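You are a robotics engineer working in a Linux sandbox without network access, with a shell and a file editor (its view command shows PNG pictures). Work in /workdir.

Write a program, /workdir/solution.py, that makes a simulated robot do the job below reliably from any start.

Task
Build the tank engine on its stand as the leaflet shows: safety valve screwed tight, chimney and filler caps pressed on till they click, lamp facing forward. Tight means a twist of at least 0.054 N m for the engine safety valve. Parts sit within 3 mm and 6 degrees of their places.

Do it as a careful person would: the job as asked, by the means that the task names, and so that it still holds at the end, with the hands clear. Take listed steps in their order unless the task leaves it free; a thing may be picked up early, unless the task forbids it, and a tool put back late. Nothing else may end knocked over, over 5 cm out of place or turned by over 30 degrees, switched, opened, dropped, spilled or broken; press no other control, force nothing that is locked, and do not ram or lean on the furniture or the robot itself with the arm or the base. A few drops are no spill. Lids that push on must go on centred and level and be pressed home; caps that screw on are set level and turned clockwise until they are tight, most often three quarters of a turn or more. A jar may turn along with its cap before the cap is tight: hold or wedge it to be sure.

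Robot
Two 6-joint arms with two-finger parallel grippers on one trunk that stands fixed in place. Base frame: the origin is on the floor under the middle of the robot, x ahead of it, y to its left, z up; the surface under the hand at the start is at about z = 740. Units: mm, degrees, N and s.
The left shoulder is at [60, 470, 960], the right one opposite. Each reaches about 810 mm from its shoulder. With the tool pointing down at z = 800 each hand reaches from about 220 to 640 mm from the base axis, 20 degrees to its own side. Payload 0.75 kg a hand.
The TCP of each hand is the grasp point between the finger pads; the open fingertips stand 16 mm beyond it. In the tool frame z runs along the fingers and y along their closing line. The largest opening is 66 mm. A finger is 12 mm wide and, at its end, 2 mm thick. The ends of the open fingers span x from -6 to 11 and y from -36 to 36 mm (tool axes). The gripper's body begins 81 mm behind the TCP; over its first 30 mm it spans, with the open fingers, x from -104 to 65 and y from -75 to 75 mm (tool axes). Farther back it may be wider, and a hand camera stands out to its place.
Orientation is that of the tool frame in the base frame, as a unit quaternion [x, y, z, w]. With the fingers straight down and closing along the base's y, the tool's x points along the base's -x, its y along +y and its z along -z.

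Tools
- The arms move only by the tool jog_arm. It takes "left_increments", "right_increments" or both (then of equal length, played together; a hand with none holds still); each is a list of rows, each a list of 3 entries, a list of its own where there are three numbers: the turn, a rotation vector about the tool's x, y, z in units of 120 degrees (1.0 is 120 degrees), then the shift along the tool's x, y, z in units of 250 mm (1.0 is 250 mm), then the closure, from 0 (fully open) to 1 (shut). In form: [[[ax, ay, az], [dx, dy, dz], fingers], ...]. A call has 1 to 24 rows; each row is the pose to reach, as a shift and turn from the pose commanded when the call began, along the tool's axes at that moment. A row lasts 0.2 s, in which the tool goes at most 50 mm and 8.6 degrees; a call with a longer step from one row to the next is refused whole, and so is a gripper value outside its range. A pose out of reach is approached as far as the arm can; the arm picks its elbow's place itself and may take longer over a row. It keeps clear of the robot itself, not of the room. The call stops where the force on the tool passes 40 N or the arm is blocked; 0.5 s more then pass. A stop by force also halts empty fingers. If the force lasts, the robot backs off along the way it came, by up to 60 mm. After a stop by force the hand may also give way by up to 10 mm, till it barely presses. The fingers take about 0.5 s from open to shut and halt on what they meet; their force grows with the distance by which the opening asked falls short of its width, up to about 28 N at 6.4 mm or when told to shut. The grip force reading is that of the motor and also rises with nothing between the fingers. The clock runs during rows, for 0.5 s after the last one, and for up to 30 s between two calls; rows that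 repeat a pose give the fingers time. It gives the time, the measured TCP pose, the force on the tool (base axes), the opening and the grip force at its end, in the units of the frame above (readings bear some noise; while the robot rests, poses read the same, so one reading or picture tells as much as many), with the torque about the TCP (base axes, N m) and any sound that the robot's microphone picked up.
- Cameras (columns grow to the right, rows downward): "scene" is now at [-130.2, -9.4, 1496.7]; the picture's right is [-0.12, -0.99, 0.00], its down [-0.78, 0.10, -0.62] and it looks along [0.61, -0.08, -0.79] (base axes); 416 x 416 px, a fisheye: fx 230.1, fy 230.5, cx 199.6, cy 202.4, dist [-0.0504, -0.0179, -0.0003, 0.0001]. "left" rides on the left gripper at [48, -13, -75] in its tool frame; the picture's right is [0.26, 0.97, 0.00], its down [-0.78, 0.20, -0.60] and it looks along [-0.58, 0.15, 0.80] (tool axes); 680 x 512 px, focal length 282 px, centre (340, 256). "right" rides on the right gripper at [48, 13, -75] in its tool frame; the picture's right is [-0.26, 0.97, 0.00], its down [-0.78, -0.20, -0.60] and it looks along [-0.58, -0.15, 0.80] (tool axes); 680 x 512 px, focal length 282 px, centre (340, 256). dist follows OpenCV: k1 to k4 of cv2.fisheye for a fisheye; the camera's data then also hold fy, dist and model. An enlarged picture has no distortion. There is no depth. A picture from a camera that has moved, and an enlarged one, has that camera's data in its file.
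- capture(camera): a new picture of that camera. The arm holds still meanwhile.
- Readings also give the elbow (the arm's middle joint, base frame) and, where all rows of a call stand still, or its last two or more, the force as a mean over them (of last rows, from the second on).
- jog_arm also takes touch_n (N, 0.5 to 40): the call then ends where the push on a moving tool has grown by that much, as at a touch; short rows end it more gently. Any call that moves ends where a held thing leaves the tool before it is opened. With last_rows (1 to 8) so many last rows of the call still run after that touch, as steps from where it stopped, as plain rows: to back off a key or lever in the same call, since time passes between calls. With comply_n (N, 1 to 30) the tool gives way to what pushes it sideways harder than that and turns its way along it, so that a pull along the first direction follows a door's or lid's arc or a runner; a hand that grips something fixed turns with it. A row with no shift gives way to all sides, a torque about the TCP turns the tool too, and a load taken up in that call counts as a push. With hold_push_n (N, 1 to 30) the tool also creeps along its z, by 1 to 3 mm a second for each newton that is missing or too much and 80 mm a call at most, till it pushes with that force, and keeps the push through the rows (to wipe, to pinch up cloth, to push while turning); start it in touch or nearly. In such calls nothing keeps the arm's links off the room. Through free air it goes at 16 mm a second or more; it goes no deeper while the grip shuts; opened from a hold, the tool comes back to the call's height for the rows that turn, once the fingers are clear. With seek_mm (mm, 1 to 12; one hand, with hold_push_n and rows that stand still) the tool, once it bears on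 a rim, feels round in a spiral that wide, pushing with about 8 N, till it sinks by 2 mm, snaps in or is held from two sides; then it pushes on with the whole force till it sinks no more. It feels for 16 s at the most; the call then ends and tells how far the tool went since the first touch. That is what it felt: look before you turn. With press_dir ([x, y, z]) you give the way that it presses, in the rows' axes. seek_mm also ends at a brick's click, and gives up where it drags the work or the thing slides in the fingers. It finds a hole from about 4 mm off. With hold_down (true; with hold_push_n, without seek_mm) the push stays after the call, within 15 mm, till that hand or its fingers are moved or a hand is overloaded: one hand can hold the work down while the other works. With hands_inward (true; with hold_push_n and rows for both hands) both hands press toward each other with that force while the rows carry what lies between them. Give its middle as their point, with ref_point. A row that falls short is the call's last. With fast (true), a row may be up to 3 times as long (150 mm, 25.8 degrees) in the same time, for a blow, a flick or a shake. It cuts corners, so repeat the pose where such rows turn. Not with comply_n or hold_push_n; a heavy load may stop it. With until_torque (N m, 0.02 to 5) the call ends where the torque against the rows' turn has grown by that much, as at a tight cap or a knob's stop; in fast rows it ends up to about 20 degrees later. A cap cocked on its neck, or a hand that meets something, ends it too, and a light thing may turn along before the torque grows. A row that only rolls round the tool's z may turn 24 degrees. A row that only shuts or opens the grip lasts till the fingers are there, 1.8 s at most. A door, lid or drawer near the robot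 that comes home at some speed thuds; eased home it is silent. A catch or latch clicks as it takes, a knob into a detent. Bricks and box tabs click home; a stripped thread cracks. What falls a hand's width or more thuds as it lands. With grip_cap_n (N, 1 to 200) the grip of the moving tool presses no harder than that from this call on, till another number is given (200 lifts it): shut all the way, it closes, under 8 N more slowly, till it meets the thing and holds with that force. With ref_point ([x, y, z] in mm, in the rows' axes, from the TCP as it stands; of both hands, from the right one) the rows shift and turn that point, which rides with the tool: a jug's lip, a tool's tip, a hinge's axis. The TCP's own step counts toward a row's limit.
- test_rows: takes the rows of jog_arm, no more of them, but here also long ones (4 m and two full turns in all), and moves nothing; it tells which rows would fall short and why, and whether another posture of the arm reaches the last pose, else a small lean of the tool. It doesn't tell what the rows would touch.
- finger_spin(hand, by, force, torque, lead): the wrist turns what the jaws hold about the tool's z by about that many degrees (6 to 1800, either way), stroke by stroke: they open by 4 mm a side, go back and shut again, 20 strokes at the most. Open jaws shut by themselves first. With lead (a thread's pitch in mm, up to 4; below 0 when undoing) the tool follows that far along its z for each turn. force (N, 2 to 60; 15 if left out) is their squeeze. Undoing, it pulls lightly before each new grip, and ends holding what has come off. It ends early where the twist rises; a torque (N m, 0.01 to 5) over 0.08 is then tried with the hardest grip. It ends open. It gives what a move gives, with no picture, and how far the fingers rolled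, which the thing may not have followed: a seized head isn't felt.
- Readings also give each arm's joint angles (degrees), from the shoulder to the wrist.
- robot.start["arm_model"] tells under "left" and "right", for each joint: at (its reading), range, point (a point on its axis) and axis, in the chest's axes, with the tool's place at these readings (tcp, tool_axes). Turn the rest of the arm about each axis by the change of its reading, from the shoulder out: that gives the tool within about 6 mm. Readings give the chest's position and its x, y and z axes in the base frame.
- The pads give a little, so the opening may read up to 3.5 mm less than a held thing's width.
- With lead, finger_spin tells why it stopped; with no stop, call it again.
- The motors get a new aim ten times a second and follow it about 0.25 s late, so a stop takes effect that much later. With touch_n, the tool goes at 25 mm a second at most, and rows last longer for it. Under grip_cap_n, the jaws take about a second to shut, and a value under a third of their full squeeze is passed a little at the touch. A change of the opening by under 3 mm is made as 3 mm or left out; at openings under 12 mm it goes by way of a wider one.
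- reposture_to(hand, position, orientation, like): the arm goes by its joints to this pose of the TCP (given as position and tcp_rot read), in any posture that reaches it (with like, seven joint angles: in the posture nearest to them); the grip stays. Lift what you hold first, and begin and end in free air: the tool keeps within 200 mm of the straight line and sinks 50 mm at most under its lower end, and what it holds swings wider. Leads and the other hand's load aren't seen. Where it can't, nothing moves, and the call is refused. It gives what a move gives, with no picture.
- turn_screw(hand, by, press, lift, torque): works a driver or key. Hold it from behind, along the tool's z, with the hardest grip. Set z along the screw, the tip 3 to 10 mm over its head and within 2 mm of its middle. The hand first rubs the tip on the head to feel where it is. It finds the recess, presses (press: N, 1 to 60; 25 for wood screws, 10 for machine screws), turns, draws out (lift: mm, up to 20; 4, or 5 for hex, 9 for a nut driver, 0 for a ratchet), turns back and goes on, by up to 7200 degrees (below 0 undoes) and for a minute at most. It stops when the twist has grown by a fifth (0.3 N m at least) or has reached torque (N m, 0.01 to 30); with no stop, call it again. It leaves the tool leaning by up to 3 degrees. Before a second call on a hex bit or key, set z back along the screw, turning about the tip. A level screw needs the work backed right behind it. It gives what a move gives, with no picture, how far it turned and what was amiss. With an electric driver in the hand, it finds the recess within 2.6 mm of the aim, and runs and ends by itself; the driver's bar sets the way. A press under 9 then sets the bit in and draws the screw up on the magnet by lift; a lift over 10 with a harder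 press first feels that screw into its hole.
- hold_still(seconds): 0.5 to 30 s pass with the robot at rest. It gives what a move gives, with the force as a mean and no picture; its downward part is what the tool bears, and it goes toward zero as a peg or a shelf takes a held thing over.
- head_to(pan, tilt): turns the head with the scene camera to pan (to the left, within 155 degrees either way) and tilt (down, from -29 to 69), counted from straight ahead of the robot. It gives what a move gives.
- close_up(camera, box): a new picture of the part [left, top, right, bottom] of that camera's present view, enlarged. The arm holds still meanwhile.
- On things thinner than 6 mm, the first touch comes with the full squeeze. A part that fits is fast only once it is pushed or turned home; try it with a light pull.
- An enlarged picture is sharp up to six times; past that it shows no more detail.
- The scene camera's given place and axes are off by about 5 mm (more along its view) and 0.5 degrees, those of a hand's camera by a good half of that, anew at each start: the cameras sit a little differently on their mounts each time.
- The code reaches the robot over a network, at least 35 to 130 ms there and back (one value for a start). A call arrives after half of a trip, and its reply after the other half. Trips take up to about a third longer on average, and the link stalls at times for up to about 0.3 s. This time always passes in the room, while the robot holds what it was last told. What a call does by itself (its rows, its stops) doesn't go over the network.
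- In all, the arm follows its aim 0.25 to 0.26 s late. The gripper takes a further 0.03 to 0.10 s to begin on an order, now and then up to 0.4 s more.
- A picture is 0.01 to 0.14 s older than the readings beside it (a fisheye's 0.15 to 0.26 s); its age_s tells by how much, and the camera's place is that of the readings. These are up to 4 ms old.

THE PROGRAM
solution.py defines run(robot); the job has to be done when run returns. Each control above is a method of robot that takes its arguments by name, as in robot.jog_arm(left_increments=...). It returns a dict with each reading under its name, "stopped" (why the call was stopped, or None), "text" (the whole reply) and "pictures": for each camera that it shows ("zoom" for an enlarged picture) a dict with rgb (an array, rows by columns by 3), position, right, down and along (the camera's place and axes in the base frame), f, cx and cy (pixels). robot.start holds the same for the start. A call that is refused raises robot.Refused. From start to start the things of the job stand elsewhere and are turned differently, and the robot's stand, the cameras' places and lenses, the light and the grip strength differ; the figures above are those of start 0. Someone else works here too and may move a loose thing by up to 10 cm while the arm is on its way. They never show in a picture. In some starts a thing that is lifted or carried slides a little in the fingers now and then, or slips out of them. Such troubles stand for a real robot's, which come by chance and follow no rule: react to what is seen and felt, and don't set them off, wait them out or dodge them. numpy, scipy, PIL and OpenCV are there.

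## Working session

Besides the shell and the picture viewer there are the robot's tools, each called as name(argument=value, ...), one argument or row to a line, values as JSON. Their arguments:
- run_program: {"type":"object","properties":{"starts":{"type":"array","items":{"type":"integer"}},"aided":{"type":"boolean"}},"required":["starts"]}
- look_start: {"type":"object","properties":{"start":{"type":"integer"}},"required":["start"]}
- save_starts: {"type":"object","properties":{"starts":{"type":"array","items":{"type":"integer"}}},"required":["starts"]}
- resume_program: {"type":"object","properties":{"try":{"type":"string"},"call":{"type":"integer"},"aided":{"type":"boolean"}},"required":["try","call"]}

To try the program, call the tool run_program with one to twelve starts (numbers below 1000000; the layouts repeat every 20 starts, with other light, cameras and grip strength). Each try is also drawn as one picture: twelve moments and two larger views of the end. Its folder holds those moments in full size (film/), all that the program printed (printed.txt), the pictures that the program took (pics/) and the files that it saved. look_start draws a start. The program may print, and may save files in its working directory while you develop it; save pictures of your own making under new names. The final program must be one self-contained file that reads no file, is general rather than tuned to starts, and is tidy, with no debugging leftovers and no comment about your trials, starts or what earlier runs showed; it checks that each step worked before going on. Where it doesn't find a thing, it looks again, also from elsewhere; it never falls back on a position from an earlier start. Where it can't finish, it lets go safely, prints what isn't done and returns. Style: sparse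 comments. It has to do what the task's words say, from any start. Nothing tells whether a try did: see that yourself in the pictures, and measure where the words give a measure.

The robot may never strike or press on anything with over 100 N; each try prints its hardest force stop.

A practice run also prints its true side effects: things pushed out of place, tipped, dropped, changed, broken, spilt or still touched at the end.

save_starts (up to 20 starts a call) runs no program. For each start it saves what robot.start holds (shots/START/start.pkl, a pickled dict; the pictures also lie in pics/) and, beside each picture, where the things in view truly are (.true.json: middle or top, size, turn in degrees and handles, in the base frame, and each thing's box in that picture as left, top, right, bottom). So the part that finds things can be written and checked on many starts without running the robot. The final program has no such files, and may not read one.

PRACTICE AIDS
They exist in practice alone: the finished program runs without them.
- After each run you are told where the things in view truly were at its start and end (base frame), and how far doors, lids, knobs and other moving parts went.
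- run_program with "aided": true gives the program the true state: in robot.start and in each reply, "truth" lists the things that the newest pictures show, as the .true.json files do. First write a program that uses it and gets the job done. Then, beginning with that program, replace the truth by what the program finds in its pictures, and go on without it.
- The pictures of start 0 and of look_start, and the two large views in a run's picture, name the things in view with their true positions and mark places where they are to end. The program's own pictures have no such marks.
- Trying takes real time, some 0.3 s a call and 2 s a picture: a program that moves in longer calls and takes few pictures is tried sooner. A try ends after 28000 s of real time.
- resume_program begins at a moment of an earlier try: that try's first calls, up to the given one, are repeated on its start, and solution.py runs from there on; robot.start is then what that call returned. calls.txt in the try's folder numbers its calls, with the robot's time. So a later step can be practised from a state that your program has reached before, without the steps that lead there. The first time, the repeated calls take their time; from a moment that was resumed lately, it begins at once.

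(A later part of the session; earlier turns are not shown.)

run_program(
  starts=[24,26,30,32,35,36,38,39,20,23,27,29],
  aided=true,
)

```text
start 24: the program ran to its end; ended at 1872 s after 1050 calls; force stops 0; side effects: none; picture: runs/032_start24/film.png
truly, at the start (base frame, mm): wheelset middle [351.0, 159.0, 770.0], turned -145.0 degrees; wheelset middle [484.0, 224.0, 770.0], turned 176.0 degrees; engine chassis middle [313.0, -116.0, 770.0], turned 97.0 degrees; side tank middle [468.0, 81.0, 767.0], turned -171.0 degrees; side tank middle [375.0, 249.0, 767.0], turned -167.0 degrees; smokebox middle [624.0, 25.0, 765.0], turned -83.0 degrees; engine boiler middle [585.0, 233.0, 779.0], turned -15.0 degrees; gas tank middle [509.0, -487.0, 773.0], turned -82.0 degrees; engine cab middle [713.0, -422.0, 782.0], turned 37.0 degrees; coal bunker middle [400.0, -310.0, 767.0], turned 100.0 degrees; cab roof middle [301.0, -395.0, 761.0], turned 146.0 degrees; steam dome middle [444.0, -449.0, 762.0], turned -152.0 degrees; sand dome middle [388.0, -377.0, 760.0], turned 48.0 degrees; footplate toolbox middle [406.0, -189.0, 758.0], turned 109.0 degrees; engine safety valve middle [609.0, -255.0, 748.0], turned 162.0 degrees; filler cap middle [616.0, -325.0, 746.0], turned 156.0 degrees
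truly, at the end (base frame, mm): wheelset middle [481.0, -85.0, 784.0], turned 90.0 degrees; engine chassis middle [481.0, -128.0, 796.0], turned -90.0 degrees; side tank middle [516.0, -128.0, 828.0], turned -89.0 degrees; side tank middle [447.0, -128.0, 828.0], turned -90.0 degrees; smokebox middle [481.0, -47.0, 845.0], turned -89.0 degrees; engine boiler middle [481.0, -126.0, 843.0], turned -90.0 degrees; engine cab middle [482.0, -206.0, 852.0], turned 90.0 degrees; coal bunker middle [482.0, -239.0, 828.0], turned 90.0 degrees; cab roof middle [481.0, -206.0, 900.0], turned 90.0 degrees; head lamp middle [481.0, -17.0, 822.0], turned -88.0 degrees; engine chimney middle [481.0, -50.0, 895.0], turned -82.0 degrees
undone ['safety valve', 'left filler cap']

start 26: the program ran to its end; ended at 1591 s after 921 calls; force stops 0; side effects: none; picture: runs/032_start26/film.png
truly, at the start (base frame, mm): wheelset middle [292.0, 349.0, 770.0], turned 153.0 degrees; wheelset middle [429.0, 213.0, 770.0], turned -72.0 degrees; engine chassis middle [350.0, 22.0, 770.0], turned -94.0 degrees; side tank middle [412.0, 408.0, 765.0], turned 22.0 degrees; side tank middle [438.0, 304.0, 767.0], turned 38.0 degrees; smokebox middle [640.0, 195.0, 764.0], turned 117.0 degrees; engine boiler middle [610.0, 331.0, 779.0], turned -54.0 degrees; gas tank middle [553.0, -65.0, 773.0], turned -94.0 degrees; engine cab middle [575.0, -343.0, 791.0], turned -107.0 degrees; coal bunker middle [423.0, -180.0, 767.0], turned -94.0 degrees; cab roof middle [399.0, -289.0, 761.0], turned -87.0 degrees; sand dome middle [365.0, -173.0, 760.0], turned -138.0 degrees; footplate toolbox middle [303.0, -380.0, 748.0], turned 29.0 degrees; engine safety valve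 middle [614.0, -14.0, 748.0], turned 157.0 degrees; engine chimney middle [527.0, -190.0, 759.0], turned -51.0 degrees; filler cap middle [601.0, -138.0, 746.0], turned 14.0 degrees
truly, at the end (base frame, mm): engine chassis middle [479.0, 23.0, 796.0], turned -90.0 degrees; side tank middle [444.0, 23.0, 828.0], turned -90.0 degrees; side tank middle [514.0, 23.0, 828.0], turned -90.0 degrees; smokebox middle [478.0, 104.0, 845.0], turned -90.0 degrees; engine boiler middle [479.0, 25.0, 843.0], turned -90.0 degrees; engine cab middle [480.0, -55.0, 852.0], turned -90.0 degrees; coal bunker middle [480.0, -88.0, 828.0], turned 90.0 degrees; cab roof middle [479.0, -55.0, 900.0], turned 90.0 degrees; steam dome middle [479.0, 29.0, 881.0], turned 148.0 degrees; sand dome middle [479.0, 63.0, 879.0], turned 126.0 degrees; head lamp middle [479.0, 134.0, 822.0], turned -89.0 degrees; footplate toolbox middle [443.0, 105.0, 819.0], turned 90.0 degrees; engine safety valve middle [479.0, -7.0, 885.0], turned 139.0 degrees; engine chimney middle [478.0, 101.0, 895.0], turned -168.0 degrees; filler cap middle [444.0, 63.0, 845.0], turned 50.0 degrees; filler cap middle [513.0, 63.0, 845.0], turned 110.0 degrees
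undone []

start 30: the program ran to its end; ended at 1364 s after 858 calls; force stops 1, the hardest at 40 N; side effects: none; picture: runs/032_start30/film.png
truly, at the start (base frame, mm): wheelset middle [305.0, 327.0, 770.0], turned 141.0 degrees; wheelset middle [335.0, 201.0, 771.0], turned -90.0 degrees; engine chassis middle [350.0, -28.0, 770.0], turned -94.0 degrees; side tank middle [410.0, 245.0, 767.0], turned -90.0 degrees; side tank middle [477.0, 216.0, 767.0], turned 89.0 degrees; smokebox middle [539.0, 168.0, 784.0], turned 139.0 degrees; engine boiler middle [619.0, 334.0, 779.0], turned -1.0 degrees; gas tank middle [499.0, -301.0, 773.0], turned 167.0 degrees; engine cab middle [705.0, -382.0, 782.0], turned 24.0 degrees; coal bunker middle [385.0, -213.0, 767.0], turned 131.0 degrees; cab roof middle [299.0, -345.0, 761.0], turned -68.0 degrees; steam dome middle [451.0, -385.0, 762.0], turned -156.0 degrees; sand dome middle [267.0, -233.0, 751.0], turned -101.0 degrees; head lamp middle [624.0, -201.0, 752.0], turned 114.0 degrees; footplate toolbox middle [328.0, -202.0, 758.0], turned 128.0 degrees; engine safety valve middle [602.0, 180.0, 748.0], turned 145.0 degrees
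truly, at the end (base frame, mm): engine chassis middle [481.0, -28.0, 796.0], turned -90.0 degrees; side tank middle [516.0, -28.0, 828.0], turned -89.0 degrees; side tank middle [446.0, -28.0, 828.0], turned -89.0 degrees; smokebox middle [481.0, -10.0, 832.0], turned 91.0 degrees; engine boiler middle [519.0, 399.0, 760.0], turned -153.0 degrees; engine cab middle [481.0, -106.0, 852.0], turned 91.0 degrees; cab roof middle [481.0, -106.0, 900.0], turned 91.0 degrees; steam dome middle [451.0, -385.0, 762.0], turned -156.0 degrees; engine safety valve middle [603.0, 180.0, 748.0], turned 147.0 degrees
undone ['boiler', 'safety valve', 'sand dome', 'steam dome', 'chimney']

start 32: the program ran to its end; ended at 1800 s after 1096 calls; force stops 0; side effects: none; picture: runs/032_start32/film.png
truly, at the start (base frame, mm): wheelset middle [462.0, 260.0, 770.0], turned 96.0 degrees; wheelset middle [361.0, 179.0, 770.0], turned 59.0 degrees; engine chassis middle [400.0, 22.0, 770.0], turned -94.0 degrees; side tank middle [458.0, 390.0, 767.0], turned -11.0 degrees; side tank middle [515.0, 295.0, 767.0], turned -89.0 degrees; smokebox middle [731.0, 301.0, 775.0], turned 169.0 degrees; engine boiler middle [590.0, 320.0, 782.0], turned -94.0 degrees; gas tank middle [724.0, -287.0, 764.0], turned 159.0 degrees; engine cab middle [548.0, -231.0, 791.0], turned 106.0 degrees; coal bunker middle [333.0, -158.0, 767.0], turned 35.0 degrees; cab roof middle [316.0, -344.0, 758.0], turned -176.0 degrees; steam dome middle [399.0, -184.0, 762.0], turned -41.0 degrees; sand dome middle [317.0, -215.0, 751.0], turned -104.0 degrees; head lamp middle [654.0, 178.0, 752.0], turned -127.0 degrees; footplate toolbox middle [450.0, -276.0, 758.0], turned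 108.0 degrees; engine safety valve middle [609.0, 146.0, 757.0], turned 124.0 degrees
truly, at the end (base frame, mm): engine chassis middle [530.0, 22.0, 796.0], turned -90.0 degrees; side tank middle [434.0, 19.0, 759.0], turned -84.0 degrees; side tank middle [565.0, 22.0, 828.0], turned -90.0 degrees; smokebox middle [529.0, 112.0, 848.0], turned -79.0 degrees; engine boiler middle [540.0, 338.0, 769.0], turned -67.0 degrees; engine cab middle [531.0, -56.0, 852.0], turned 90.0 degrees; coal bunker middle [531.0, -89.0, 828.0], turned -90.0 degrees; cab roof middle [531.0, -55.0, 900.0], turned 90.0 degrees; steam dome middle [399.0, -184.0, 762.0], turned -41.0 degrees; footplate toolbox middle [494.0, 105.0, 819.0], turned 90.0 degrees; engine safety valve middle [609.0, 147.0, 757.0], turned 126.0 degrees; engine chimney middle [382.0, 127.0, 773.0], turned -162.0 degrees; filler cap middle [565.0, 62.0, 845.0], turned -65.0 degrees; filler cap middle [491.0, 82.0, 816.0], turned 53.0 degrees
undone ['boiler', 'safety valve', 'sand dome', 'steam dome', 'left filler cap', 'chimney']

start 35: the program ran to its end; ended at 1601 s after 961 calls; force stops 1, the hardest at 42 N; side effects: none; picture: runs/032_start35/film.png
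truly, at the start (base frame, mm): wheelset middle [415.0, 364.0, 765.0], turned -3.0 degrees; wheelset middle [305.0, 157.0, 770.0], turned 40.0 degrees; engine chassis middle [350.0, -28.0, 770.0], turned -94.0 degrees; side tank middle [333.0, 357.0, 766.0], turned -53.0 degrees; side tank middle [465.0, 245.0, 767.0], turned -89.0 degrees; smokebox middle [608.0, 214.0, 775.0], turned 7.0 degrees; engine boiler middle [540.0, 270.0, 782.0], turned -94.0 degrees; gas tank middle [727.0, -411.0, 764.0], turned -29.0 degrees; engine cab middle [631.0, -305.0, 786.0], turned 156.0 degrees; coal bunker middle [366.0, -204.0, 767.0], turned 92.0 degrees; cab roof middle [320.0, -279.0, 761.0], turned -4.0 degrees; steam dome middle [310.0, -402.0, 762.0], turned -142.0 degrees; sand dome middle [376.0, -280.0, 760.0], turned 122.0 degrees; head lamp middle [585.0, 18.0, 761.0], turned 71.0 degrees; footplate toolbox middle [394.0, -398.0, 758.0], turned -36.0 degrees; engine safety valve middle [572.0, 142.0, 757.0], turned 73.0 degrees
truly, at the end (base frame, mm): engine chassis middle [480.0, -28.0, 796.0], turned -90.0 degrees; side tank middle [446.0, -28.0, 828.0], turned -90.0 degrees; side tank middle [515.0, -27.0, 828.0], turned -89.0 degrees; smokebox middle [480.0, 53.0, 845.0], turned -89.0 degrees; engine boiler middle [480.0, -25.0, 843.0], turned -90.0 degrees; engine cab middle [481.0, -105.0, 852.0], turned 90.0 degrees; coal bunker middle [481.0, -139.0, 828.0], turned -90.0 degrees; cab roof middle [480.0, -105.0, 900.0], turned 91.0 degrees; steam dome middle [480.0, -22.0, 881.0], turned 159.0 degrees; sand dome middle [480.0, 12.0, 879.0], turned 179.0 degrees; head lamp middle [480.0, 83.0, 822.0], turned -90.0 degrees; footplate toolbox middle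 [444.0, 55.0, 819.0], turned -90.0 degrees; engine safety valve middle [480.0, -58.0, 885.0], turned 173.0 degrees; engine chimney middle [480.0, 51.0, 895.0], turned -171.0 degrees; filler cap middle [514.0, 13.0, 845.0], turned -38.0 degrees; filler cap middle [446.0, 12.0, 845.0], turned -16.0 degrees
undone []

start 36: the program ran to its end; ended at 1686 s after 987 calls; force stops 0; side effects: none; picture: runs/032_start36/film.png
truly, at the start (base frame, mm): wheelset middle [325.0, 276.0, 765.0], turned 114.0 degrees; wheelset middle [380.0, 99.0, 770.0], turned 57.0 degrees; engine chassis middle [400.0, -78.0, 770.0], turned -94.0 degrees; side tank middle [471.0, 129.0, 767.0], turned -82.0 degrees; side tank middle [515.0, 195.0, 767.0], turned -89.0 degrees; smokebox middle [666.0, 205.0, 780.0], turned -128.0 degrees; engine boiler middle [542.0, 307.0, 779.0], turned 165.0 degrees; gas tank middle [610.0, -335.0, 773.0], turned -171.0 degrees; engine cab middle [689.0, -143.0, 779.0], turned -6.0 degrees; coal bunker middle [500.0, -286.0, 767.0], turned 153.0 degrees; cab roof middle [410.0, -417.0, 761.0], turned -140.0 degrees; steam dome middle [344.0, -327.0, 762.0], turned -9.0 degrees; sand dome middle [526.0, -346.0, 760.0], turned 178.0 degrees; head lamp middle [771.0, -365.0, 752.0], turned -171.0 degrees; footplate toolbox middle [396.0, -244.0, 758.0], turned 89.0 degrees; engine safety valve middle [622.0, -219.0, 757.0], turned 91.0 degrees
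truly, at the end (base frame, mm): engine chassis middle [530.0, -79.0, 796.0], turned -90.0 degrees; side tank middle [495.0, -79.0, 828.0], turned -90.0 degrees; side tank middle [564.0, -78.0, 828.0], turned -90.0 degrees; smokebox middle [530.0, 2.0, 845.0], turned -90.0 degrees; engine boiler middle [530.0, -76.0, 843.0], turned -90.0 degrees; engine cab middle [529.0, -156.0, 852.0], turned -90.0 degrees; cab roof middle [529.0, -156.0, 900.0], turned 90.0 degrees; steam dome middle [530.0, -73.0, 881.0], turned -48.0 degrees; sand dome middle [530.0, -39.0, 879.0], turned 57.0 degrees; head lamp middle [530.0, 32.0, 822.0], turned -92.0 degrees; footplate toolbox middle [493.0, 4.0, 819.0], turned 90.0 degrees; engine safety valve middle [530.0, -109.0, 885.0], turned 86.0 degrees; engine chimney middle [530.0, -1.0, 895.0], turned 160.0 degrees; filler cap middle [495.0, -39.0, 845.0], turned -46.0 degrees; filler cap middle [565.0, -38.0, 846.0], turned -15.0 degrees
undone []

start 38: the program ran to its end; ended at 1763 s after 1074 calls; force stops 0; side effects: none; picture: runs/032_start38/film.png
truly, at the start (base frame, mm): wheelset middle [293.0, 229.0, 765.0], turned -82.0 degrees; wheelset middle [379.0, 210.0, 770.0], turned -158.0 degrees; engine chassis middle [350.0, -128.0, 770.0], turned -94.0 degrees; side tank middle [437.0, 58.0, 767.0], turned 30.0 degrees; side tank middle [471.0, 202.0, 767.0], turned 120.0 degrees; smokebox middle [683.0, 177.0, 775.0], turned 170.0 degrees; engine boiler middle [585.0, 139.0, 779.0], turned -154.0 degrees; gas tank middle [536.0, -505.0, 773.0], turned -172.0 degrees; engine cab middle [767.0, -420.0, 782.0], turned -16.0 degrees; coal bunker middle [433.0, -326.0, 767.0], turned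 57.0 degrees; cab roof middle [429.0, -475.0, 761.0], turned 1.0 degrees; steam dome middle [362.0, -507.0, 762.0], turned 31.0 degrees; sand dome middle [269.0, -225.0, 751.0], turned 63.0 degrees; head lamp middle [603.0, -329.0, 752.0], turned -120.0 degrees; footplate toolbox middle [411.0, -384.0, 758.0], turned -28.0 degrees; engine safety valve middle [618.0, -246.0, 748.0], turned -57.0 degrees
truly, at the end (base frame, mm): wheelset middle [480.0, -175.0, 784.0], turned -90.0 degrees; engine chassis middle [480.0, -128.0, 796.0], turned -90.0 degrees; side tank middle [445.0, -128.0, 828.0], turned -89.0 degrees; smokebox middle [479.0, -47.0, 845.0], turned -89.0 degrees; engine boiler middle [480.0, -125.0, 843.0], turned -89.0 degrees; engine cab middle [480.0, -205.0, 852.0], turned 91.0 degrees; coal bunker middle [481.0, -239.0, 828.0], turned -90.0 degrees; cab roof middle [480.0, -205.0, 900.0], turned 91.0 degrees; sand dome middle [479.0, -89.0, 879.0], turned -79.0 degrees; footplate toolbox middle [444.0, -45.0, 819.0], turned -90.0 degrees; engine chimney middle [479.0, -50.0, 895.0], turned -143.0 degrees
undone []

start 39: the program ran to its end; ended at 1626 s after 943 calls; force stops 0; side effects: none; picture: runs/032_start39/film.png
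truly, at the start (base frame, mm): wheelset middle [320.0, 377.0, 770.0], turned -25.0 degrees; wheelset middle [422.0, 271.0, 770.0], turned -95.0 degrees; engine chassis middle [350.0, 72.0, 770.0], turned -94.0 degrees; side tank middle [462.0, 352.0, 767.0], turned 76.0 degrees; side tank middle [363.0, 465.0, 764.0], turned -153.0 degrees; smokebox middle [630.0, 349.0, 775.0], turned 177.0 degrees; engine boiler middle [591.0, 435.0, 779.0], turned 21.0 degrees; gas tank middle [546.0, -223.0, 773.0], turned -150.0 degrees; engine cab middle [520.0, -373.0, 762.0], turned 83.0 degrees; coal bunker middle [423.0, -130.0, 767.0], turned -94.0 degrees; cab roof middle [307.0, -232.0, 761.0], turned -100.0 degrees; steam dome middle [460.0, -260.0, 762.0], turned 59.0 degrees; sand dome middle [286.0, -137.0, 760.0], turned -140.0 degrees; head lamp middle [489.0, -176.0, 761.0], turned -29.0 degrees; footplate toolbox middle [422.0, -266.0, 758.0], turned -91.0 degrees; engine safety valve middle [608.0, 85.0, 748.0], turned -131.0 degrees
truly, at the end (base frame, mm): engine chassis middle [480.0, 72.0, 796.0], turned -89.0 degrees; side tank middle [515.0, 73.0, 828.0], turned -89.0 degrees; side tank middle [446.0, 72.0, 828.0], turned -90.0 degrees; smokebox middle [480.0, 153.0, 845.0], turned -89.0 degrees; engine boiler middle [480.0, 75.0, 843.0], turned -90.0 degrees; engine cab middle [481.0, -6.0, 852.0], turned 90.0 degrees; coal bunker middle [482.0, -39.0, 828.0], turned 90.0 degrees; cab roof middle [481.0, -6.0, 900.0], turned 91.0 degrees; steam dome middle [480.0, 78.0, 881.0], turned 177.0 degrees; sand dome middle [480.0, 112.0, 879.0], turned -51.0 degrees; footplate toolbox middle [444.0, 155.0, 819.0], turned 90.0 degrees; engine safety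 valve middle [480.0, 42.0, 885.0], turned 81.0 degrees; engine chimney middle [480.0, 150.0, 895.0], turned -124.0 degrees; filler cap middle [445.0, 112.0, 845.0], turned 40.0 degrees
undone []

start 20: the program ran to its end; ended at 1680 s after 1030 calls; force stops 0; side effects: none; picture: runs/032_start20/film.png
truly, at the start (base frame, mm): wheelset middle [385.0, 136.0, 771.0], turned -90.0 degrees; wheelset middle [321.0, -2.0, 765.0], turned -65.0 degrees; engine chassis middle [400.0, -178.0, 770.0], turned -94.0 degrees; side tank middle [449.0, 44.0, 767.0], turned 57.0 degrees; side tank middle [485.0, 161.0, 767.0], turned 134.0 degrees; smokebox middle [623.0, -64.0, 784.0], turned 78.0 degrees; engine boiler middle [635.0, 210.0, 779.0], turned 43.0 degrees; gas tank middle [602.0, -607.0, 753.0], turned 178.0 degrees; engine cab middle [585.0, -380.0, 791.0], turned -94.0 degrees; coal bunker middle [429.0, -582.0, 749.0], turned 82.0 degrees; cab roof middle [331.0, -453.0, 761.0], turned 179.0 degrees; sand dome middle [368.0, -346.0, 760.0], turned -92.0 degrees; head lamp middle [613.0, -113.0, 761.0], turned 154.0 degrees; footplate toolbox middle [398.0, -414.0, 758.0], turned -180.0 degrees; engine safety valve middle [665.0, 92.0, 748.0], turned -167.0 degrees; engine chimney middle [654.0, -212.0, 755.0], turned -6.0 degrees
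truly, at the end (base frame, mm): wheelset middle [530.0, -225.0, 784.0], turned -90.0 degrees; wheelset middle [531.0, -135.0, 784.0], turned 90.0 degrees; engine chassis middle [531.0, -178.0, 796.0], turned -90.0 degrees; side tank middle [565.0, -177.0, 828.0], turned -90.0 degrees; side tank middle [496.0, -177.0, 828.0], turned -90.0 degrees; smokebox middle [531.0, -97.0, 845.0], turned -90.0 degrees; engine boiler middle [531.0, -175.0, 843.0], turned -90.0 degrees; gas tank middle [530.0, -255.0, 834.0], turned -53.0 degrees; engine cab middle [530.0, -255.0, 852.0], turned -90.0 degrees; coal bunker middle [530.0, -288.0, 828.0], turned -90.0 degrees; cab roof middle [530.0, -256.0, 900.0], turned 90.0 degrees; steam dome middle [531.0, -172.0, 881.0], turned -73.0 degrees; sand dome middle [531.0, -138.0, 879.0], turned 30.0 degrees; head lamp middle [531.0, -66.0, 822.0], turned -89.0 degrees; footplate toolbox middle [495.0, -94.0, 819.0], turned 90.0 degrees; engine safety valve middle [531.0, -208.0, 885.0], turned 82.0 degrees
undone []

start 23: the program ran to its end; ended at 2643 s after 1452 calls; force stops 0; side effects: none; picture: runs/032_start23/film.png
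truly, at the start (base frame, mm): wheelset middle [403.0, 310.0, 770.0], turned -47.0 degrees; wheelset middle [431.0, 20.0, 770.0], turned -8.0 degrees; engine chassis middle [335.0, 33.0, 765.0], turned 90.0 degrees; side tank middle [389.0, 253.0, 767.0], turned -179.0 degrees; side tank middle [495.0, 339.0, 767.0], turned 99.0 degrees; smokebox middle [695.0, 267.0, 775.0], turned 122.0 degrees; engine boiler middle [590.0, 270.0, 782.0], turned -93.0 degrees; gas tank middle [665.0, -236.0, 764.0], turned 61.0 degrees; engine cab middle [588.0, -259.0, 791.0], turned 157.0 degrees; coal bunker middle [476.0, -215.0, 767.0], turned -10.0 degrees; cab roof middle [354.0, -387.0, 761.0], turned -143.0 degrees; steam dome middle [315.0, -272.0, 753.0], turned -30.0 degrees; sand dome middle [297.0, -174.0, 750.0], turned 68.0 degrees; head lamp middle [624.0, 51.0, 761.0], turned -95.0 degrees; footplate toolbox middle [417.0, -139.0, 758.0], turned -179.0 degrees; engine safety valve middle [569.0, 152.0, 757.0], turned -20.0 degrees
truly, at the end (base frame, mm): engine chassis middle [529.0, -27.0, 796.0], turned -90.0 degrees; side tank middle [667.0, 7.0, 759.0], turned -32.0 degrees; side tank middle [494.0, -27.0, 827.0], turned -90.0 degrees; smokebox middle [528.0, 54.0, 845.0], turned -90.0 degrees; engine boiler middle [618.0, -11.0, 783.0], turned -76.0 degrees; engine cab middle [528.0, -105.0, 852.0], turned 90.0 degrees; cab roof middle [528.0, -104.0, 900.0], turned -90.0 degrees; steam dome middle [315.0, -272.0, 753.0], turned -30.0 degrees; head lamp middle [529.0, 83.0, 822.0], turned -87.0 degrees; footplate toolbox middle [493.0, 56.0, 818.0], turned -90.0 degrees; engine safety valve middle [570.0, 152.0, 757.0], turned -19.0 degrees; engine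 chimney middle [528.0, 51.0, 895.0], turned 7.0 degrees; filler cap middle [573.0, 23.0, 818.0], turned 174.0 degrees
undone ['boiler', 'safety valve', 'sand dome', 'steam dome', 'right filler cap', 'left filler cap']

start 27: the program ran to its end; ended at 1770 s after 1139 calls; force stops 6, the hardest at 47 N; side effects: none; picture: runs/032_start27/film.png
truly, at the start (base frame, mm): wheelset middle [465.0, 302.0, 770.0], turned -13.0 degrees; wheelset middle [373.0, 211.0, 770.0], turned -64.0 degrees; engine chassis middle [387.0, -16.0, 770.0], turned -94.0 degrees; side tank middle [387.0, 391.0, 767.0], turned 3.0 degrees; side tank middle [492.0, 410.0, 766.0], turned 69.0 degrees; smokebox middle [685.0, 129.0, 760.0], turned 31.0 degrees; engine boiler middle [591.0, 394.0, 779.0], turned 133.0 degrees; gas tank middle [547.0, -291.0, 773.0], turned 134.0 degrees; engine cab middle [615.0, -205.0, 791.0], turned 96.0 degrees; coal bunker middle [407.0, -222.0, 767.0], turned -63.0 degrees; cab roof middle [400.0, -290.0, 761.0], turned -86.0 degrees; steam dome middle [443.0, -356.0, 762.0], turned -173.0 degrees; sand dome middle [316.0, -295.0, 755.0], turned 51.0 degrees; head lamp middle [618.0, -296.0, 761.0], turned 7.0 degrees; footplate toolbox middle [309.0, -242.0, 748.0], turned 67.0 degrees; engine safety valve middle [540.0, 216.0, 757.0], turned -123.0 degrees
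truly, at the end (base frame, mm): engine chassis middle [532.0, 22.0, 796.0], turned -89.0 degrees; side tank middle [498.0, 22.0, 828.0], turned -89.0 degrees; side tank middle [567.0, 24.0, 828.0], turned -89.0 degrees; smokebox middle [507.0, 236.0, 769.0], turned -60.0 degrees; engine boiler middle [428.0, 316.0, 775.0], turned -122.0 degrees; engine cab middle [534.0, -55.0, 852.0], turned 91.0 degrees; coal bunker middle [534.0, -89.0, 828.0], turned 91.0 degrees; cab roof middle [402.0, -289.0, 761.0], turned -86.0 degrees; steam dome middle [444.0, -356.0, 762.0], turned -173.0 degrees; sand dome middle [317.0, -296.0, 755.0], turned 52.0 degrees
undone ['toolbox', 'boiler', 'safety valve', 'sand dome', 'steam dome', 'roof', 'chimney']

start 29: the program ran to its end; ended at 1686 s after 993 calls; force stops 0; side effects: none; picture: runs/032_start29/film.png
truly, at the start (base frame, mm): wheelset middle [369.0, 203.0, 770.0], turned 136.0 degrees; wheelset middle [445.0, 317.0, 765.0], turned 40.0 degrees; engine chassis middle [400.0, -78.0, 770.0], turned -94.0 degrees; side tank middle [460.0, 195.0, 767.0], turned -90.0 degrees; side tank middle [515.0, 195.0, 767.0], turned -89.0 degrees; smokebox middle [590.0, 174.0, 784.0], turned -86.0 degrees; engine boiler middle [750.0, 218.0, 773.0], turned -123.0 degrees; gas tank middle [673.0, -337.0, 764.0], turned -44.0 degrees; engine cab middle [564.0, -320.0, 791.0], turned -45.0 degrees; coal bunker middle [323.0, -238.0, 766.0], turned 84.0 degrees; cab roof middle [359.0, -362.0, 761.0], turned -65.0 degrees; steam dome middle [441.0, -315.0, 762.0], turned -97.0 degrees; sand dome middle [476.0, -382.0, 760.0], turned 84.0 degrees; head lamp middle [632.0, 30.0, 761.0], turned -60.0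 degrees; footplate toolbox middle [316.0, -176.0, 749.0], turned -74.0 degrees; engine safety valve middle [582.0, 277.0, 757.0], turned 46.0 degrees
truly, at the end (base frame, mm): engine chassis middle [528.0, -78.0, 796.0], turned -90.0 degrees; side tank middle [493.0, -78.0, 828.0], turned -90.0 degrees; side tank middle [563.0, -78.0, 828.0], turned -90.0 degrees; smokebox middle [528.0, 2.0, 845.0], turned -90.0 degrees; engine boiler middle [528.0, -75.0, 843.0], turned -90.0 degrees; engine cab middle [529.0, -156.0, 852.0], turned -90.0 degrees; cab roof middle [528.0, -155.0, 900.0], turned 90.0 degrees; steam dome middle [528.0, -73.0, 881.0], turned 144.0 degrees; sand dome middle [527.0, -38.0, 879.0], turned 169.0 degrees; head lamp middle [528.0, 33.0, 822.0], turned -90.0 degrees; footplate toolbox middle [492.0, 5.0, 819.0], turned 90.0 degrees; engine chimney middle [528.0, -1.0, 895.0], turned -54.0 degrees; filler cap middle [563.0, -38.0, 846.0], turned 85.0 degrees
undone []
```

```bash
cd /workdir; for s in 24 26 30 32 35 36 38 39 20 23 27 29; do echo "== $s"; grep -E ">>>|BUG|NOT SEATED|RELIEVE" runs/032_start$s/trace.txt | cut -c1-150; done
```

```text
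== 24
330 479s >>> lamp: there is no way to bring the lamp to its place
347 514s >>> lamp: there is no way to bring the lamp to its place
457 745s    RELIEVE [-42.9, 66.0, 44.3, 30.1, 31.1, 129.5] [-42.9, 45.6, 45.5, 31.4, 102.6, 149.9] 0.84 -1.24
995 1677s >>> left filler cap: there is no way to bring the left filler cap to its place
998 1695s >>> left filler cap: there is no way to bring the left filler cap to its place
1001 1716s >>> left filler cap: there is no way to bring the left filler cap to its place
1004 1738s >>> left filler cap: there is no way to bring the left filler cap to its place
1007 1761s >>> left filler cap: there is no way to bring the left filler cap to its place
1010 1783s >>> left filler cap: there is no way to bring the left filler cap to its place
1013 1803s >>> left filler cap: there is no way to bring the left filler cap to its place
== 26
390 653s >>> smokebox: the left arm stopped: stopped in row 19 (left hand): the held thing left the tool; the commanded pose is now the measured one
434 728s >>> smokebox: the left arm stopped: stopped in row 10 (left hand): the held thing left the tool; the commanded pose is now the measured one
== 30
383 605s >>> boiler: the left arm stopped: stopped in row 5 (left hand): the held thing left the tool; the commanded pose is now the measured one
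397 622s >>> boiler: the left arm stopped: stopped in row 5 (left hand): the held thing left the tool; the commanded pose is now the measured one
437 698s >>> boiler: something is in the hand's way
442 705s >>> boiler: something is in the hand's way
447 711s >>> boiler: something is in the hand's way
456 723s >>> boiler: something is in the hand's way
461 730s >>> boiler: something is in the hand's way
527 821s >>> gas tank: the right arm stopped: stopped in row 4 (right hand): the held thing left the tool; the commanded pose is now the measured one
743 1167s >>> chimney: the chimney isn't where it was
777 1226s >>> chimney: there is no way to bring the chimney to its place
782 1233s >>> chimney: there is no way to bring the chimney to its place
786 1241s >>> chimney: there is no way to bring the chimney to its place
831 1318s >>> chimney: the chimney isn't where it was
853 1349s >>> chimney: there is no way to bring the chimney to its place
857 1357s >>> chimney: there is no way to bring the chimney to its place
== 32
361 525s >>> smokebox: the left arm stopped: stopped in row 4 (left hand): the held thing left the tool; the commanded pose is now the measured one
411 587s >>> boiler: something is in the hand's way
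416 593s >>> boiler: something is in the hand's way
421 600s >>> boiler: something is in the hand's way
428 610s >>> boiler: something is in the hand's way
459 665s >>> boiler: something is in the hand's way
522 790s >>> boiler: something is in the hand's way
527 796s >>> boiler: something is in the hand's way
749 1149s >>> left filler cap: the cap isn't where it was
800 1252s >>> left filler cap: the cap isn't where it was
808 1272s >>> left filler cap: there is no way to bring the left filler cap to its place
811 1288s >>> left filler cap: there is no way to bring the left filler cap to its place
817 1309s >>> left filler cap: there is no way to bring the left filler cap to its place
831 1339s >>> left filler cap: there is no way to bring the left filler cap to its place
837 1361s >>> left filler cap: there is no way to bring the left filler cap to its place
884 1448s >>> chimney: the chimney didn't go down
906 1482s >>> chimney: the chimney didn't go down
955 1567s >>> chimney: the chimney didn't go down
979 1603s >>> chimney: the chimney didn't go down
1022 1676s >>> chimney: the chimney didn't go down
1044 1709s >>> chimney: the chimney didn't go down
1090 1786s >>> chimney: the chimney didn't go down
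== 35
86 118s >>> left filler cap: the fingers didn't get round the cap
428 656s >>> safety valve: the right arm stopped: stopped in row 2 (right hand): the force on the tool passed its limit at 42 N (the readings are from
650 1097s NOT SEATED steam dome m 0.74 [0.9, 1.8, 1.2] [5.2, -2.8, 0.0] hd -106 views 2 truth-me [0.0, -7.8, -0.7] t0 y153.0 cpu 120 wall 2048
== 36
== 38
131 209s >>> rear wheelset: the left arm stopped: stopped in row 5 (left hand): the held thing left the tool; the commanded pose is now the measured o
284 408s >>> right tank: the right arm stopped: stopped in row 5 (right hand): the held thing left the tool; the commanded pose is now the measured on
308 446s >>> right tank: the fingers didn't get round the tank
434 649s NOT SEATED lamp m 0.81 [2.0, -0.0, 1.1] [0.1, 0.0, 1.4] hd 92 views 2 truth-me [1.2, -9.6, -0.5] t0 y-89.0 cpu 89 wall 1164
== 39
341 530s NOT SEATED lamp m 0.81 [1.1, -0.3, 0.9] [0.2, -0.0, -8.7] hd 81 views 2 truth-me [-2.2, 8.2, -0.8] t0 y-99.0 cpu 99 wall 1002
668 1144s NOT SEATED bunker m 0.77 [0.6, -1.8, -1.1] [-0.0, 0.4, 0.3] hd -90 views 2 truth-me [-1.1, 10.0, -0.2] t0 y90.0 cpu 115 wall 2168
== 20
484 756s >>> safety valve: the fingers missed the valve
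495 781s >>> safety valve: the fingers didn't get round the valve
507 810s >>> safety valve: the fingers missed the valve
546 882s >>> safety valve: the right arm stopped: stopped in row 5 (right hand): the held thing left the tool; the commanded pose is now the measured 
842 1399s >>> cab: the right arm stopped: stopped in row 4 (right hand): the held thing left the tool; the commanded pose is now the measured one
== 23
475 745s >>> boiler: the right arm stopped: stopped in row 14 (right hand): the held thing left the tool; the commanded pose is now the measured one
482 754s >>> boiler: there is no way to bring the boiler to its place
486 765s >>> boiler: there is no way to bring the boiler to its place
490 775s >>> boiler: there is no way to bring the boiler to its place
494 785s >>> boiler: there is no way to bring the boiler to its place
498 795s >>> boiler: there is no way to bring the boiler to its place
502 806s >>> boiler: there is no way to bring the boiler to its place
638 998s >>> roof: the right arm stopped: stopped in row 9 (right hand): the held thing left the tool; the commanded pose is now the measured one
652 1016s >>> roof: the roof isn't where it was
783 1284s >>> right filler cap: there is no way to bring the right filler cap to its place
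848 1429s >>> right filler cap: there is no way to bring the right filler cap to its place
894 1520s >>> right filler cap: there is no way to bring the right filler cap to its place
948 1628s >>> right filler cap: there is no way to bring the right filler cap to its place
1002 1734s >>> right filler cap: there is no way to bring the right filler cap to its place
1059 1844s >>> right filler cap: there is no way to bring the right filler cap to its place
1105 1932s >>> right filler cap: there is no way to bring the right filler cap to its place
1159 2042s >>> left filler cap: there is no way to bring the left filler cap to its place
1209 2134s >>> left filler cap: there is no way to bring the left filler cap to its place
1256 2220s >>> left filler cap: there is no way to bring the left filler cap to its place
1306 2320s >>> left filler cap: there is no way to bring the left filler cap to its place
1354 2413s >>> left filler cap: there is no way to bring the left filler cap to its place
1369 2454s >>> left filler cap: there is no way to bring the left filler cap to its place
1382 2500s >>> left filler cap: there is no way to bring the left filler cap to its place
== 27
101 159s    RELIEVE [-33.5, 68.2, 43.0, 34.0, 30.1, -42.6] [-33.5, 47.6, 45.7, 25.2, 104.6, -2.3] 0.89 -1.18
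206 299s >>> toolbox: the fingers didn't get round the toolbox
215 312s >>> toolbox: the right arm stopped: stopped in row 1 (right hand): the force on the tool passed its limit at 40 N (the readings are from afte
226 330s >>> toolbox: the right arm stopped: stopped in row 5 (right hand): the force on the tool passed its limit at 47 N (the readings are from afte
232 339s >>> toolbox: there is no way to bring the toolbox to its place
244 354s >>> toolbox: the right arm stopped: stopped in row 2 (right hand): the force on the tool passed its limit at 43 N (the readings are from afte
255 369s >>> toolbox: the right arm stopped: stopped in row 2 (right hand): the force on the tool passed its limit at 45 N (the readings are from afte
266 385s >>> toolbox: the fingers didn't get round the toolbox
446 657s >>> boiler: something is in the hand's way
451 664s >>> boiler: something is in the hand's way
456 670s >>> boiler: something is in the hand's way
461 676s >>> boiler: something is in the hand's way
462 685s >>> boiler: the left arm stopped: stopped in row 14 (left hand): the force on the tool passed its limit at 40 N (the readings are from after 
540 830s >>> boiler: something is in the hand's way
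545 837s >>> boiler: something is in the hand's way
598 923s >>> bunker: the bunker didn't go down
620 956s >>> bunker: the bunker didn't go down
770 1148s >>> roof: the fingers didn't get round the roof
782 1164s >>> roof: the fingers didn't get round the roof
795 1183s >>> roof: the fingers didn't get round the roof
807 1199s >>> roof: the fingers didn't get round the roof
820 1218s >>> roof: the fingers didn't get round the roof
831 1234s >>> roof: the right arm stopped: stopped in row 2 (right hand): the force on the tool passed its limit at 40 N (the readings are from after 
841 1249s >>> roof: the fingers didn't get round the roof
898 1349s >>> left filler cap: the fingers didn't get round the cap
964 1457s NOT SEATED left filler cap m 0.62 [-0.6, -0.3, 1.5] [0.0, -0.1, 0.0] hd -141 views 2 truth-me [58.7, -2.1, -0.4] t0 y-140.0 cpu 180 wall 257
993 1496s >>> chimney: the fingers didn't get round the chimney
1026 1548s >>> chimney: the chimney isn't where it was
1034 1568s >>> chimney: the chimney isn't where it was
1041 1582s >>> chimney: there is no way to bring the chimney to its place
1083 1675s >>> chimney: there is no way to bring the chimney to its place
1093 1698s >>> chimney: the chimney isn't where it was
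1139 1770s >>> chimney: the chimney isn't in sight
== 29
404 647s    RELIEVE [-23.3, 67.8, 38.2, 19.7, 32.3, -89.2] [-23.4, 48.0, 44.3, 58.0, 112.5, -97.1] 2.12 -0.58
683 1190s >>> bunker: the bunker didn't go down
701 1218s >>> bunker: the bunker didn't go down
```

```bash
cd /workdir; awk '$1>=365 && $1<=470' runs/032_start30/trace.txt | cut -c1-200
```

```text
365 577s     follow smokebox [0.7, 0.0, 0.2] q3 52 F 4
365 577s    settle [[-0.7, 0.1, -0.3], [-0.7, 0.0, -0.4]] calls 8
367 579s     creep [-0.3, 0.0, 0.0] [-0.1, -0.1, 0.0] F 4
368 581s     grip 56.50 w 56.50 f 0.20 [-0.0, 0.0, -0.3]
369 583s     follow None [-1.0, 1.3, -2.4] q3 53 F 5
371 583s SEATED smokebox m 0.77 [-0.2, 0.2, 0.7] [0.4, -0.5, 0.1] hd 89 views 1 truth-me [4.7, -2.1, -0.6] t0 y-90.0 cpu 89 wall 1108
371 583s FITTED smokebox
371 583s  plan boiler left cost 6.50 final tilts 29 35 w 42.00 0.2s
373 593s     follow None [2.0, -0.8, 0.6] q3 101 F 4
374 593s   exam boiler True m 0.83 sh 0.88 [-0.1, -0.1, 0.1, 0.3, -0.4, 0.1] up 1.00 riv [] truth-me [3.2, -2.2, 0.5] t6 y-1.0
375 594s     follow None [0.0, -0.6, 0.1] q3 100 F 7
376 596s     follow None [-0.9, 0.3, -0.9] q3 99 F 7
377 598s     follow None [0.9, -0.6, 1.6] q3 100 F 9
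378 599s     follow None [-0.1, 0.1, 0.4] q3 99 F 7
378 599s    settle [[0.1, -0.0, -0.4]] calls 4
379 600s     creep [-0.0, 0.3, -0.1] [0.0, -0.1, 0.0] F 8
380 601s     grip 0.00 w 41.40 f 32.50 [0.8, 0.2, 0.1]
381 603s     follow boiler [0.5, 0.2, 1.2] q3 98 F 9
382 603s   load boiler True m 0.83 sh 0.78 [-0.4, 0.0, -0.4, -0.0, -0.3, -0.0] w 41.40 truth-me [3.3, -1.8, -0.2] t5 y-1.0
382 603s  plan boiler left cost 3.02 final tilts 30 35 w 41.40 0.2s
383 605s    ! jog_arm ['stopped in row 5 (left hand): the held thing left the tool; the commanded pose is now the measured one']
383 605s >>> boiler: the left arm stopped: stopped in row 5 (left hand): the held thing left the tool; the commanded pose is now the measured one
386 610s     follow None [-0.4, 0.8, 0.3] q3 96 F 10
387 610s found ['boiler'] missing []
388 610s   exam boiler True m 0.86 sh 0.73 [-0.0, -0.0, -1.1, 0.1, 1.0, -0.3] up 1.00 riv [] truth-me [2.6, -2.1, 1.1] t6 y9.0
388 610s  plan boiler left cost 6.10 final tilts 35 40 w 42.00 0.3s
389 613s     follow None [0.3, -0.3, 0.0] q3 108 F 4
390 613s   exam boiler True m 0.82 sh 0.95 [-0.4, 0.1, 0.3, -0.3, 0.1, -0.0] up 1.00 riv [] truth-me [3.0, -2.2, 0.7] t6 y9.0
391 615s     follow None [-0.5, -0.2, -0.2] q3 107 F 6
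392 616s     follow None [-0.4, -0.5, 0.1] q3 106 F 8
392 616s    settle [[0.4, 0.4, -0.2]] calls 2
393 617s     creep [-0.0, 0.5, -0.2] [0.4, 0.3, 0.1] F 7
394 618s     grip 0.00 w 41.40 f 33.20 [1.4, -0.4, 0.1]
395 620s     follow boiler [-0.2, 0.3, -1.7] q3 106 F 9
396 620s   load boiler True m 0.81 sh 0.81 [-0.2, 0.0, -0.3, -0.1, -0.3, -0.0] w 41.40 truth-me [4.1, -1.4, 0.3] t6 y9.0
396 620s  plan boiler left cost 2.66 final tilts 35 40 w 41.40 0.2s
397 622s    ! jog_arm ['stopped in row 5 (left hand): the held thing left the tool; the commanded pose is now the measured one']
397 622s >>> boiler: the left arm stopped: stopped in row 5 (left hand): the held thing left the tool; the commanded pose is now the measured one
400 627s     follow None [-0.8, 0.6, -1.1] q3 83 F 5
401 627s found ['boiler'] missing []
402 627s   exam boiler True m 0.87 sh 1.00 [0.2, -0.1, -1.1, -0.2, -0.0, -0.2] up 0.20 riv [] truth-me [3.7, -2.2, 0.9] t79 y1.0
402 627s  plan boiler left cost 18.68 stage [436. 276. 749.] tilts 50 46 w 42.00 7.4s
403 639s     follow None [-1.3, -0.8, -1.0] q3 62 F 12
404 639s   exam boiler True m 0.81 sh 1.00 [-0.1, -0.5, 0.9, 0.6, 0.2, -0.0] up 0.19 riv [] truth-me [3.8, -1.7, 0.0] t79 y1.0
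405 640s     follow None [-1.6, -1.1, -1.9] q3 63 F 2
406 642s     follow None [0.3, -1.1, -0.7] q3 62 F 3
407 643s     follow None [-1.8, 0.0, 0.8] q3 63 F 9
408 645s     follow None [-1.2, 1.7, 0.7] q3 62 F 11
409 646s     follow None [-0.0, -1.0, -0.4] q3 62 F 10
410 648s     follow None [0.1, -0.8, -0.7] q3 62 F 8
410 648s    settle [[-0.1, 0.9, 0.7]] calls 6
412 650s     creep [0.9, 0.2, -0.5] [-0.3, -0.1, -0.4] F 7
413 651s     grip 0.00 w 41.00 f 32.50 [0.6, 0.7, -0.1]
414 653s     follow boiler [1.4, -0.4, 0.5] q3 63 F 17
415 653s   load boiler True m 0.79 sh 0.98 [0.2, -0.7, 0.3, -3.7, -1.7, -0.6] w 41.00 truth-me [3.5, -1.4, -0.4] t75 y1.0
415 653s  plan boiler left cost 11.52 stage [436. 276. 749.] tilts 50 44 w 41.00 7.5s
417 670s     follow boiler [0.2, 1.1, -1.7] q3 83 F 2
418 670s   load boiler True m 0.78 sh 0.98 [-0.9, 0.1, 2.0, 0.2, 3.5, -0.2] w 41.00 truth-me [3.9, -2.2, 0.5] t3 y-89.0
419 672s     follow boiler [-0.3, -0.1, -1.6] q3 81 F 9
420 673s     creep [0.5, -0.3, 0.5] [0.1, -0.1, -0.1] F 10
421 675s     grip 57.00 w 57.00 f 0.10 [0.1, -0.0, 0.0]
422 677s     follow None [0.4, -0.2, 1.4] q3 75 F 5
422 677s  plan boiler left cost 6.21 final tilts 40 40 w 42.00 0.5s
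423 680s     follow None [0.8, 0.6, 0.1] q3 112 F 8
424 680s   exam boiler True m 0.79 sh 0.96 [-0.2, 0.1, -0.5, -0.3, -0.2, -0.0] up 1.00 riv [] truth-me [3.4, -2.1, -0.1] t0 y-90.0
425 681s     follow None [-0.1, 0.6, -0.9] q3 113 F 3
426 683s     follow None [0.1, 1.1, -0.7] q3 113 F 6
427 684s     follow None [-0.0, -0.3, 0.6] q3 113 F 9
428 686s     follow None [-0.2, 0.2, -1.1] q3 113 F 7
428 686s    settle [[0.2, -0.2, 1.2]] calls 4
429 687s     creep [0.1, -0.1, 0.3] [0.3, 0.3, 0.1] F 6
430 688s     grip 0.00 w 41.40 f 32.80 [0.2, -0.2, -0.1]
431 690s     follow boiler [0.3, -0.6, 0.6] q3 113 F 9
432 690s   load boiler False m 0.82 sh 0.90 [-5.9, 0.1, 4.8, -0.9, -11.2, -0.6] w 41.40 truth-me [3.5, -2.5, -0.1] t12 y-90.0
432 690s  plan boiler left cost 2.80 final tilts 40 51 w 41.40 0.2s
433 693s     follow boiler [6.9, -3.1, 42.1] q3 74 F 18
434 693s   load boiler True m 0.18 sh 0.88 [0.7, -0.1, 1.2, -1.3, 2.9, -1.0] w 40.90 truth-me [7.1, 36.8, -38.2] t82 y-52.0
435 695s     follow boiler [0.8, -7.7, 38.7] q3 73 F 6
436 697s     follow boiler [4.4, -10.3, 50.9] q3 73 F 22
437 698s     follow boiler [1.0, -6.9, 37.5] q3 72 F 5
437 698s >>> boiler: something is in the hand's way
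437 698s  plan boiler left cost 2.63 final tilts 51 48 w 40.90 0.2s
438 700s     follow boiler [2.6, -8.8, 35.5] q3 72 F 18
439 700s   load boiler True m 0.16 sh 0.85 [0.7, 0.0, 2.2, 0.0, 4.2, -2.5] w 40.90 truth-me [5.8, 43.5, -33.2] t89 y-2.0
440 702s     follow boiler [-1.5, -11.0, 31.6] q3 69 F 15
441 704s     follow boiler [1.7, -12.0, 44.6] q3 70 F 23
442 705s     follow boiler [-2.4, -9.3, 31.3] q3 69 F 5
442 705s >>> boiler: something is in the hand's way
442 705s  plan boiler left cost 2.17 final tilts 47 44 w 40.90 0.2s
443 707s     follow boiler [1.6, -7.3, 30.7] q3 69 F 17
444 707s   load boiler True m 0.16 sh 0.85 [0.3, -0.5, -2.1, -0.2, -1.0, 0.4] w 41.00 truth-me [7.2, 43.5, -29.9] t90 y14.0
445 708s     follow boiler [1.3, -8.4, 33.1] q3 69 F 17
446 710s     follow boiler [4.8, -10.5, 45.5] q3 70 F 24
447 711s     follow boiler [-0.7, -7.2, 31.6] q3 71 F 5
447 711s >>> boiler: something is in the hand's way
447 711s  plan boiler left cost 2.16 final tilts 48 45 w 41.00 0.2s
448 713s     follow boiler [2.7, -5.6, 31.5] q3 70 F 15
449 713s   load boiler False m 0.19 sh 0.82 [2.2, -1.3, -2.4, 1.4, 2.3, -2.1] w 41.00 truth-me [5.5, 44.3, -32.7] t92 y32.0
449 713s  plan boiler left cost 3.56 final tilts 48 43 w 41.00 0.2s
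450 716s     follow boiler [-0.7, -6.0, 33.0] q3 67 F 19
451 716s   load boiler False m 0.17 sh 0.81 [1.3, -0.8, -2.9, -0.9, 1.8, -1.7] w 41.00 truth-me [6.5, 44.4, -32.6] t94 y47.0
451 716s  plan boiler left cost 3.08 final tilts 46 41 w 41.00 0.2s
452 718s     follow boiler [1.5, -8.2, 34.6] q3 66 F 18
453 718s   load boiler True m 0.22 sh 0.79 [2.0, 1.2, 0.2, 0.5, 2.7, 1.7] w 40.90 truth-me [9.7, 49.5, -31.5] t99 y52.0
454 720s     follow boiler [0.1, -9.8, 33.5] q3 63 F 15
455 722s     follow boiler [3.1, -11.3, 46.5] q3 64 F 22
456 723s     follow boiler [0.9, -6.4, 32.4] q3 63 F 4
456 723s >>> boiler: something is in the hand's way
456 723s  plan boiler left cost 3.72 final tilts 41 39 w 40.90 0.2s
457 725s     follow boiler [2.0, -7.8, 30.1] q3 63 F 15
458 725s   load boiler True m 0.18 sh 0.76 [1.4, -0.1, -2.2, -1.2, 1.5, 0.3] w 40.80 truth-me [7.9, 48.9, -29.8] t100 y64.0
459 727s     follow boiler [-0.9, -8.7, 31.0] q3 65 F 13
460 728s     follow boiler [1.8, -11.1, 43.7] q3 65 F 21
461 730s     follow boiler [-0.8, -6.9, 30.2] q3 65 F 4
461 730s >>> boiler: something is in the hand's way
462 733s     follow boiler [6.2, -3.3, 21.0] q3 113 F 26
463 736s     follow boiler [4.3, -1.0, 16.8] q3 113 F 26
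469 742s    ! jog_arm ['stopped in row 2 (left hand): the force on the tool passed its limit at 40 N (the readings are from after the stop); the commanded pose is now the measured one']
```

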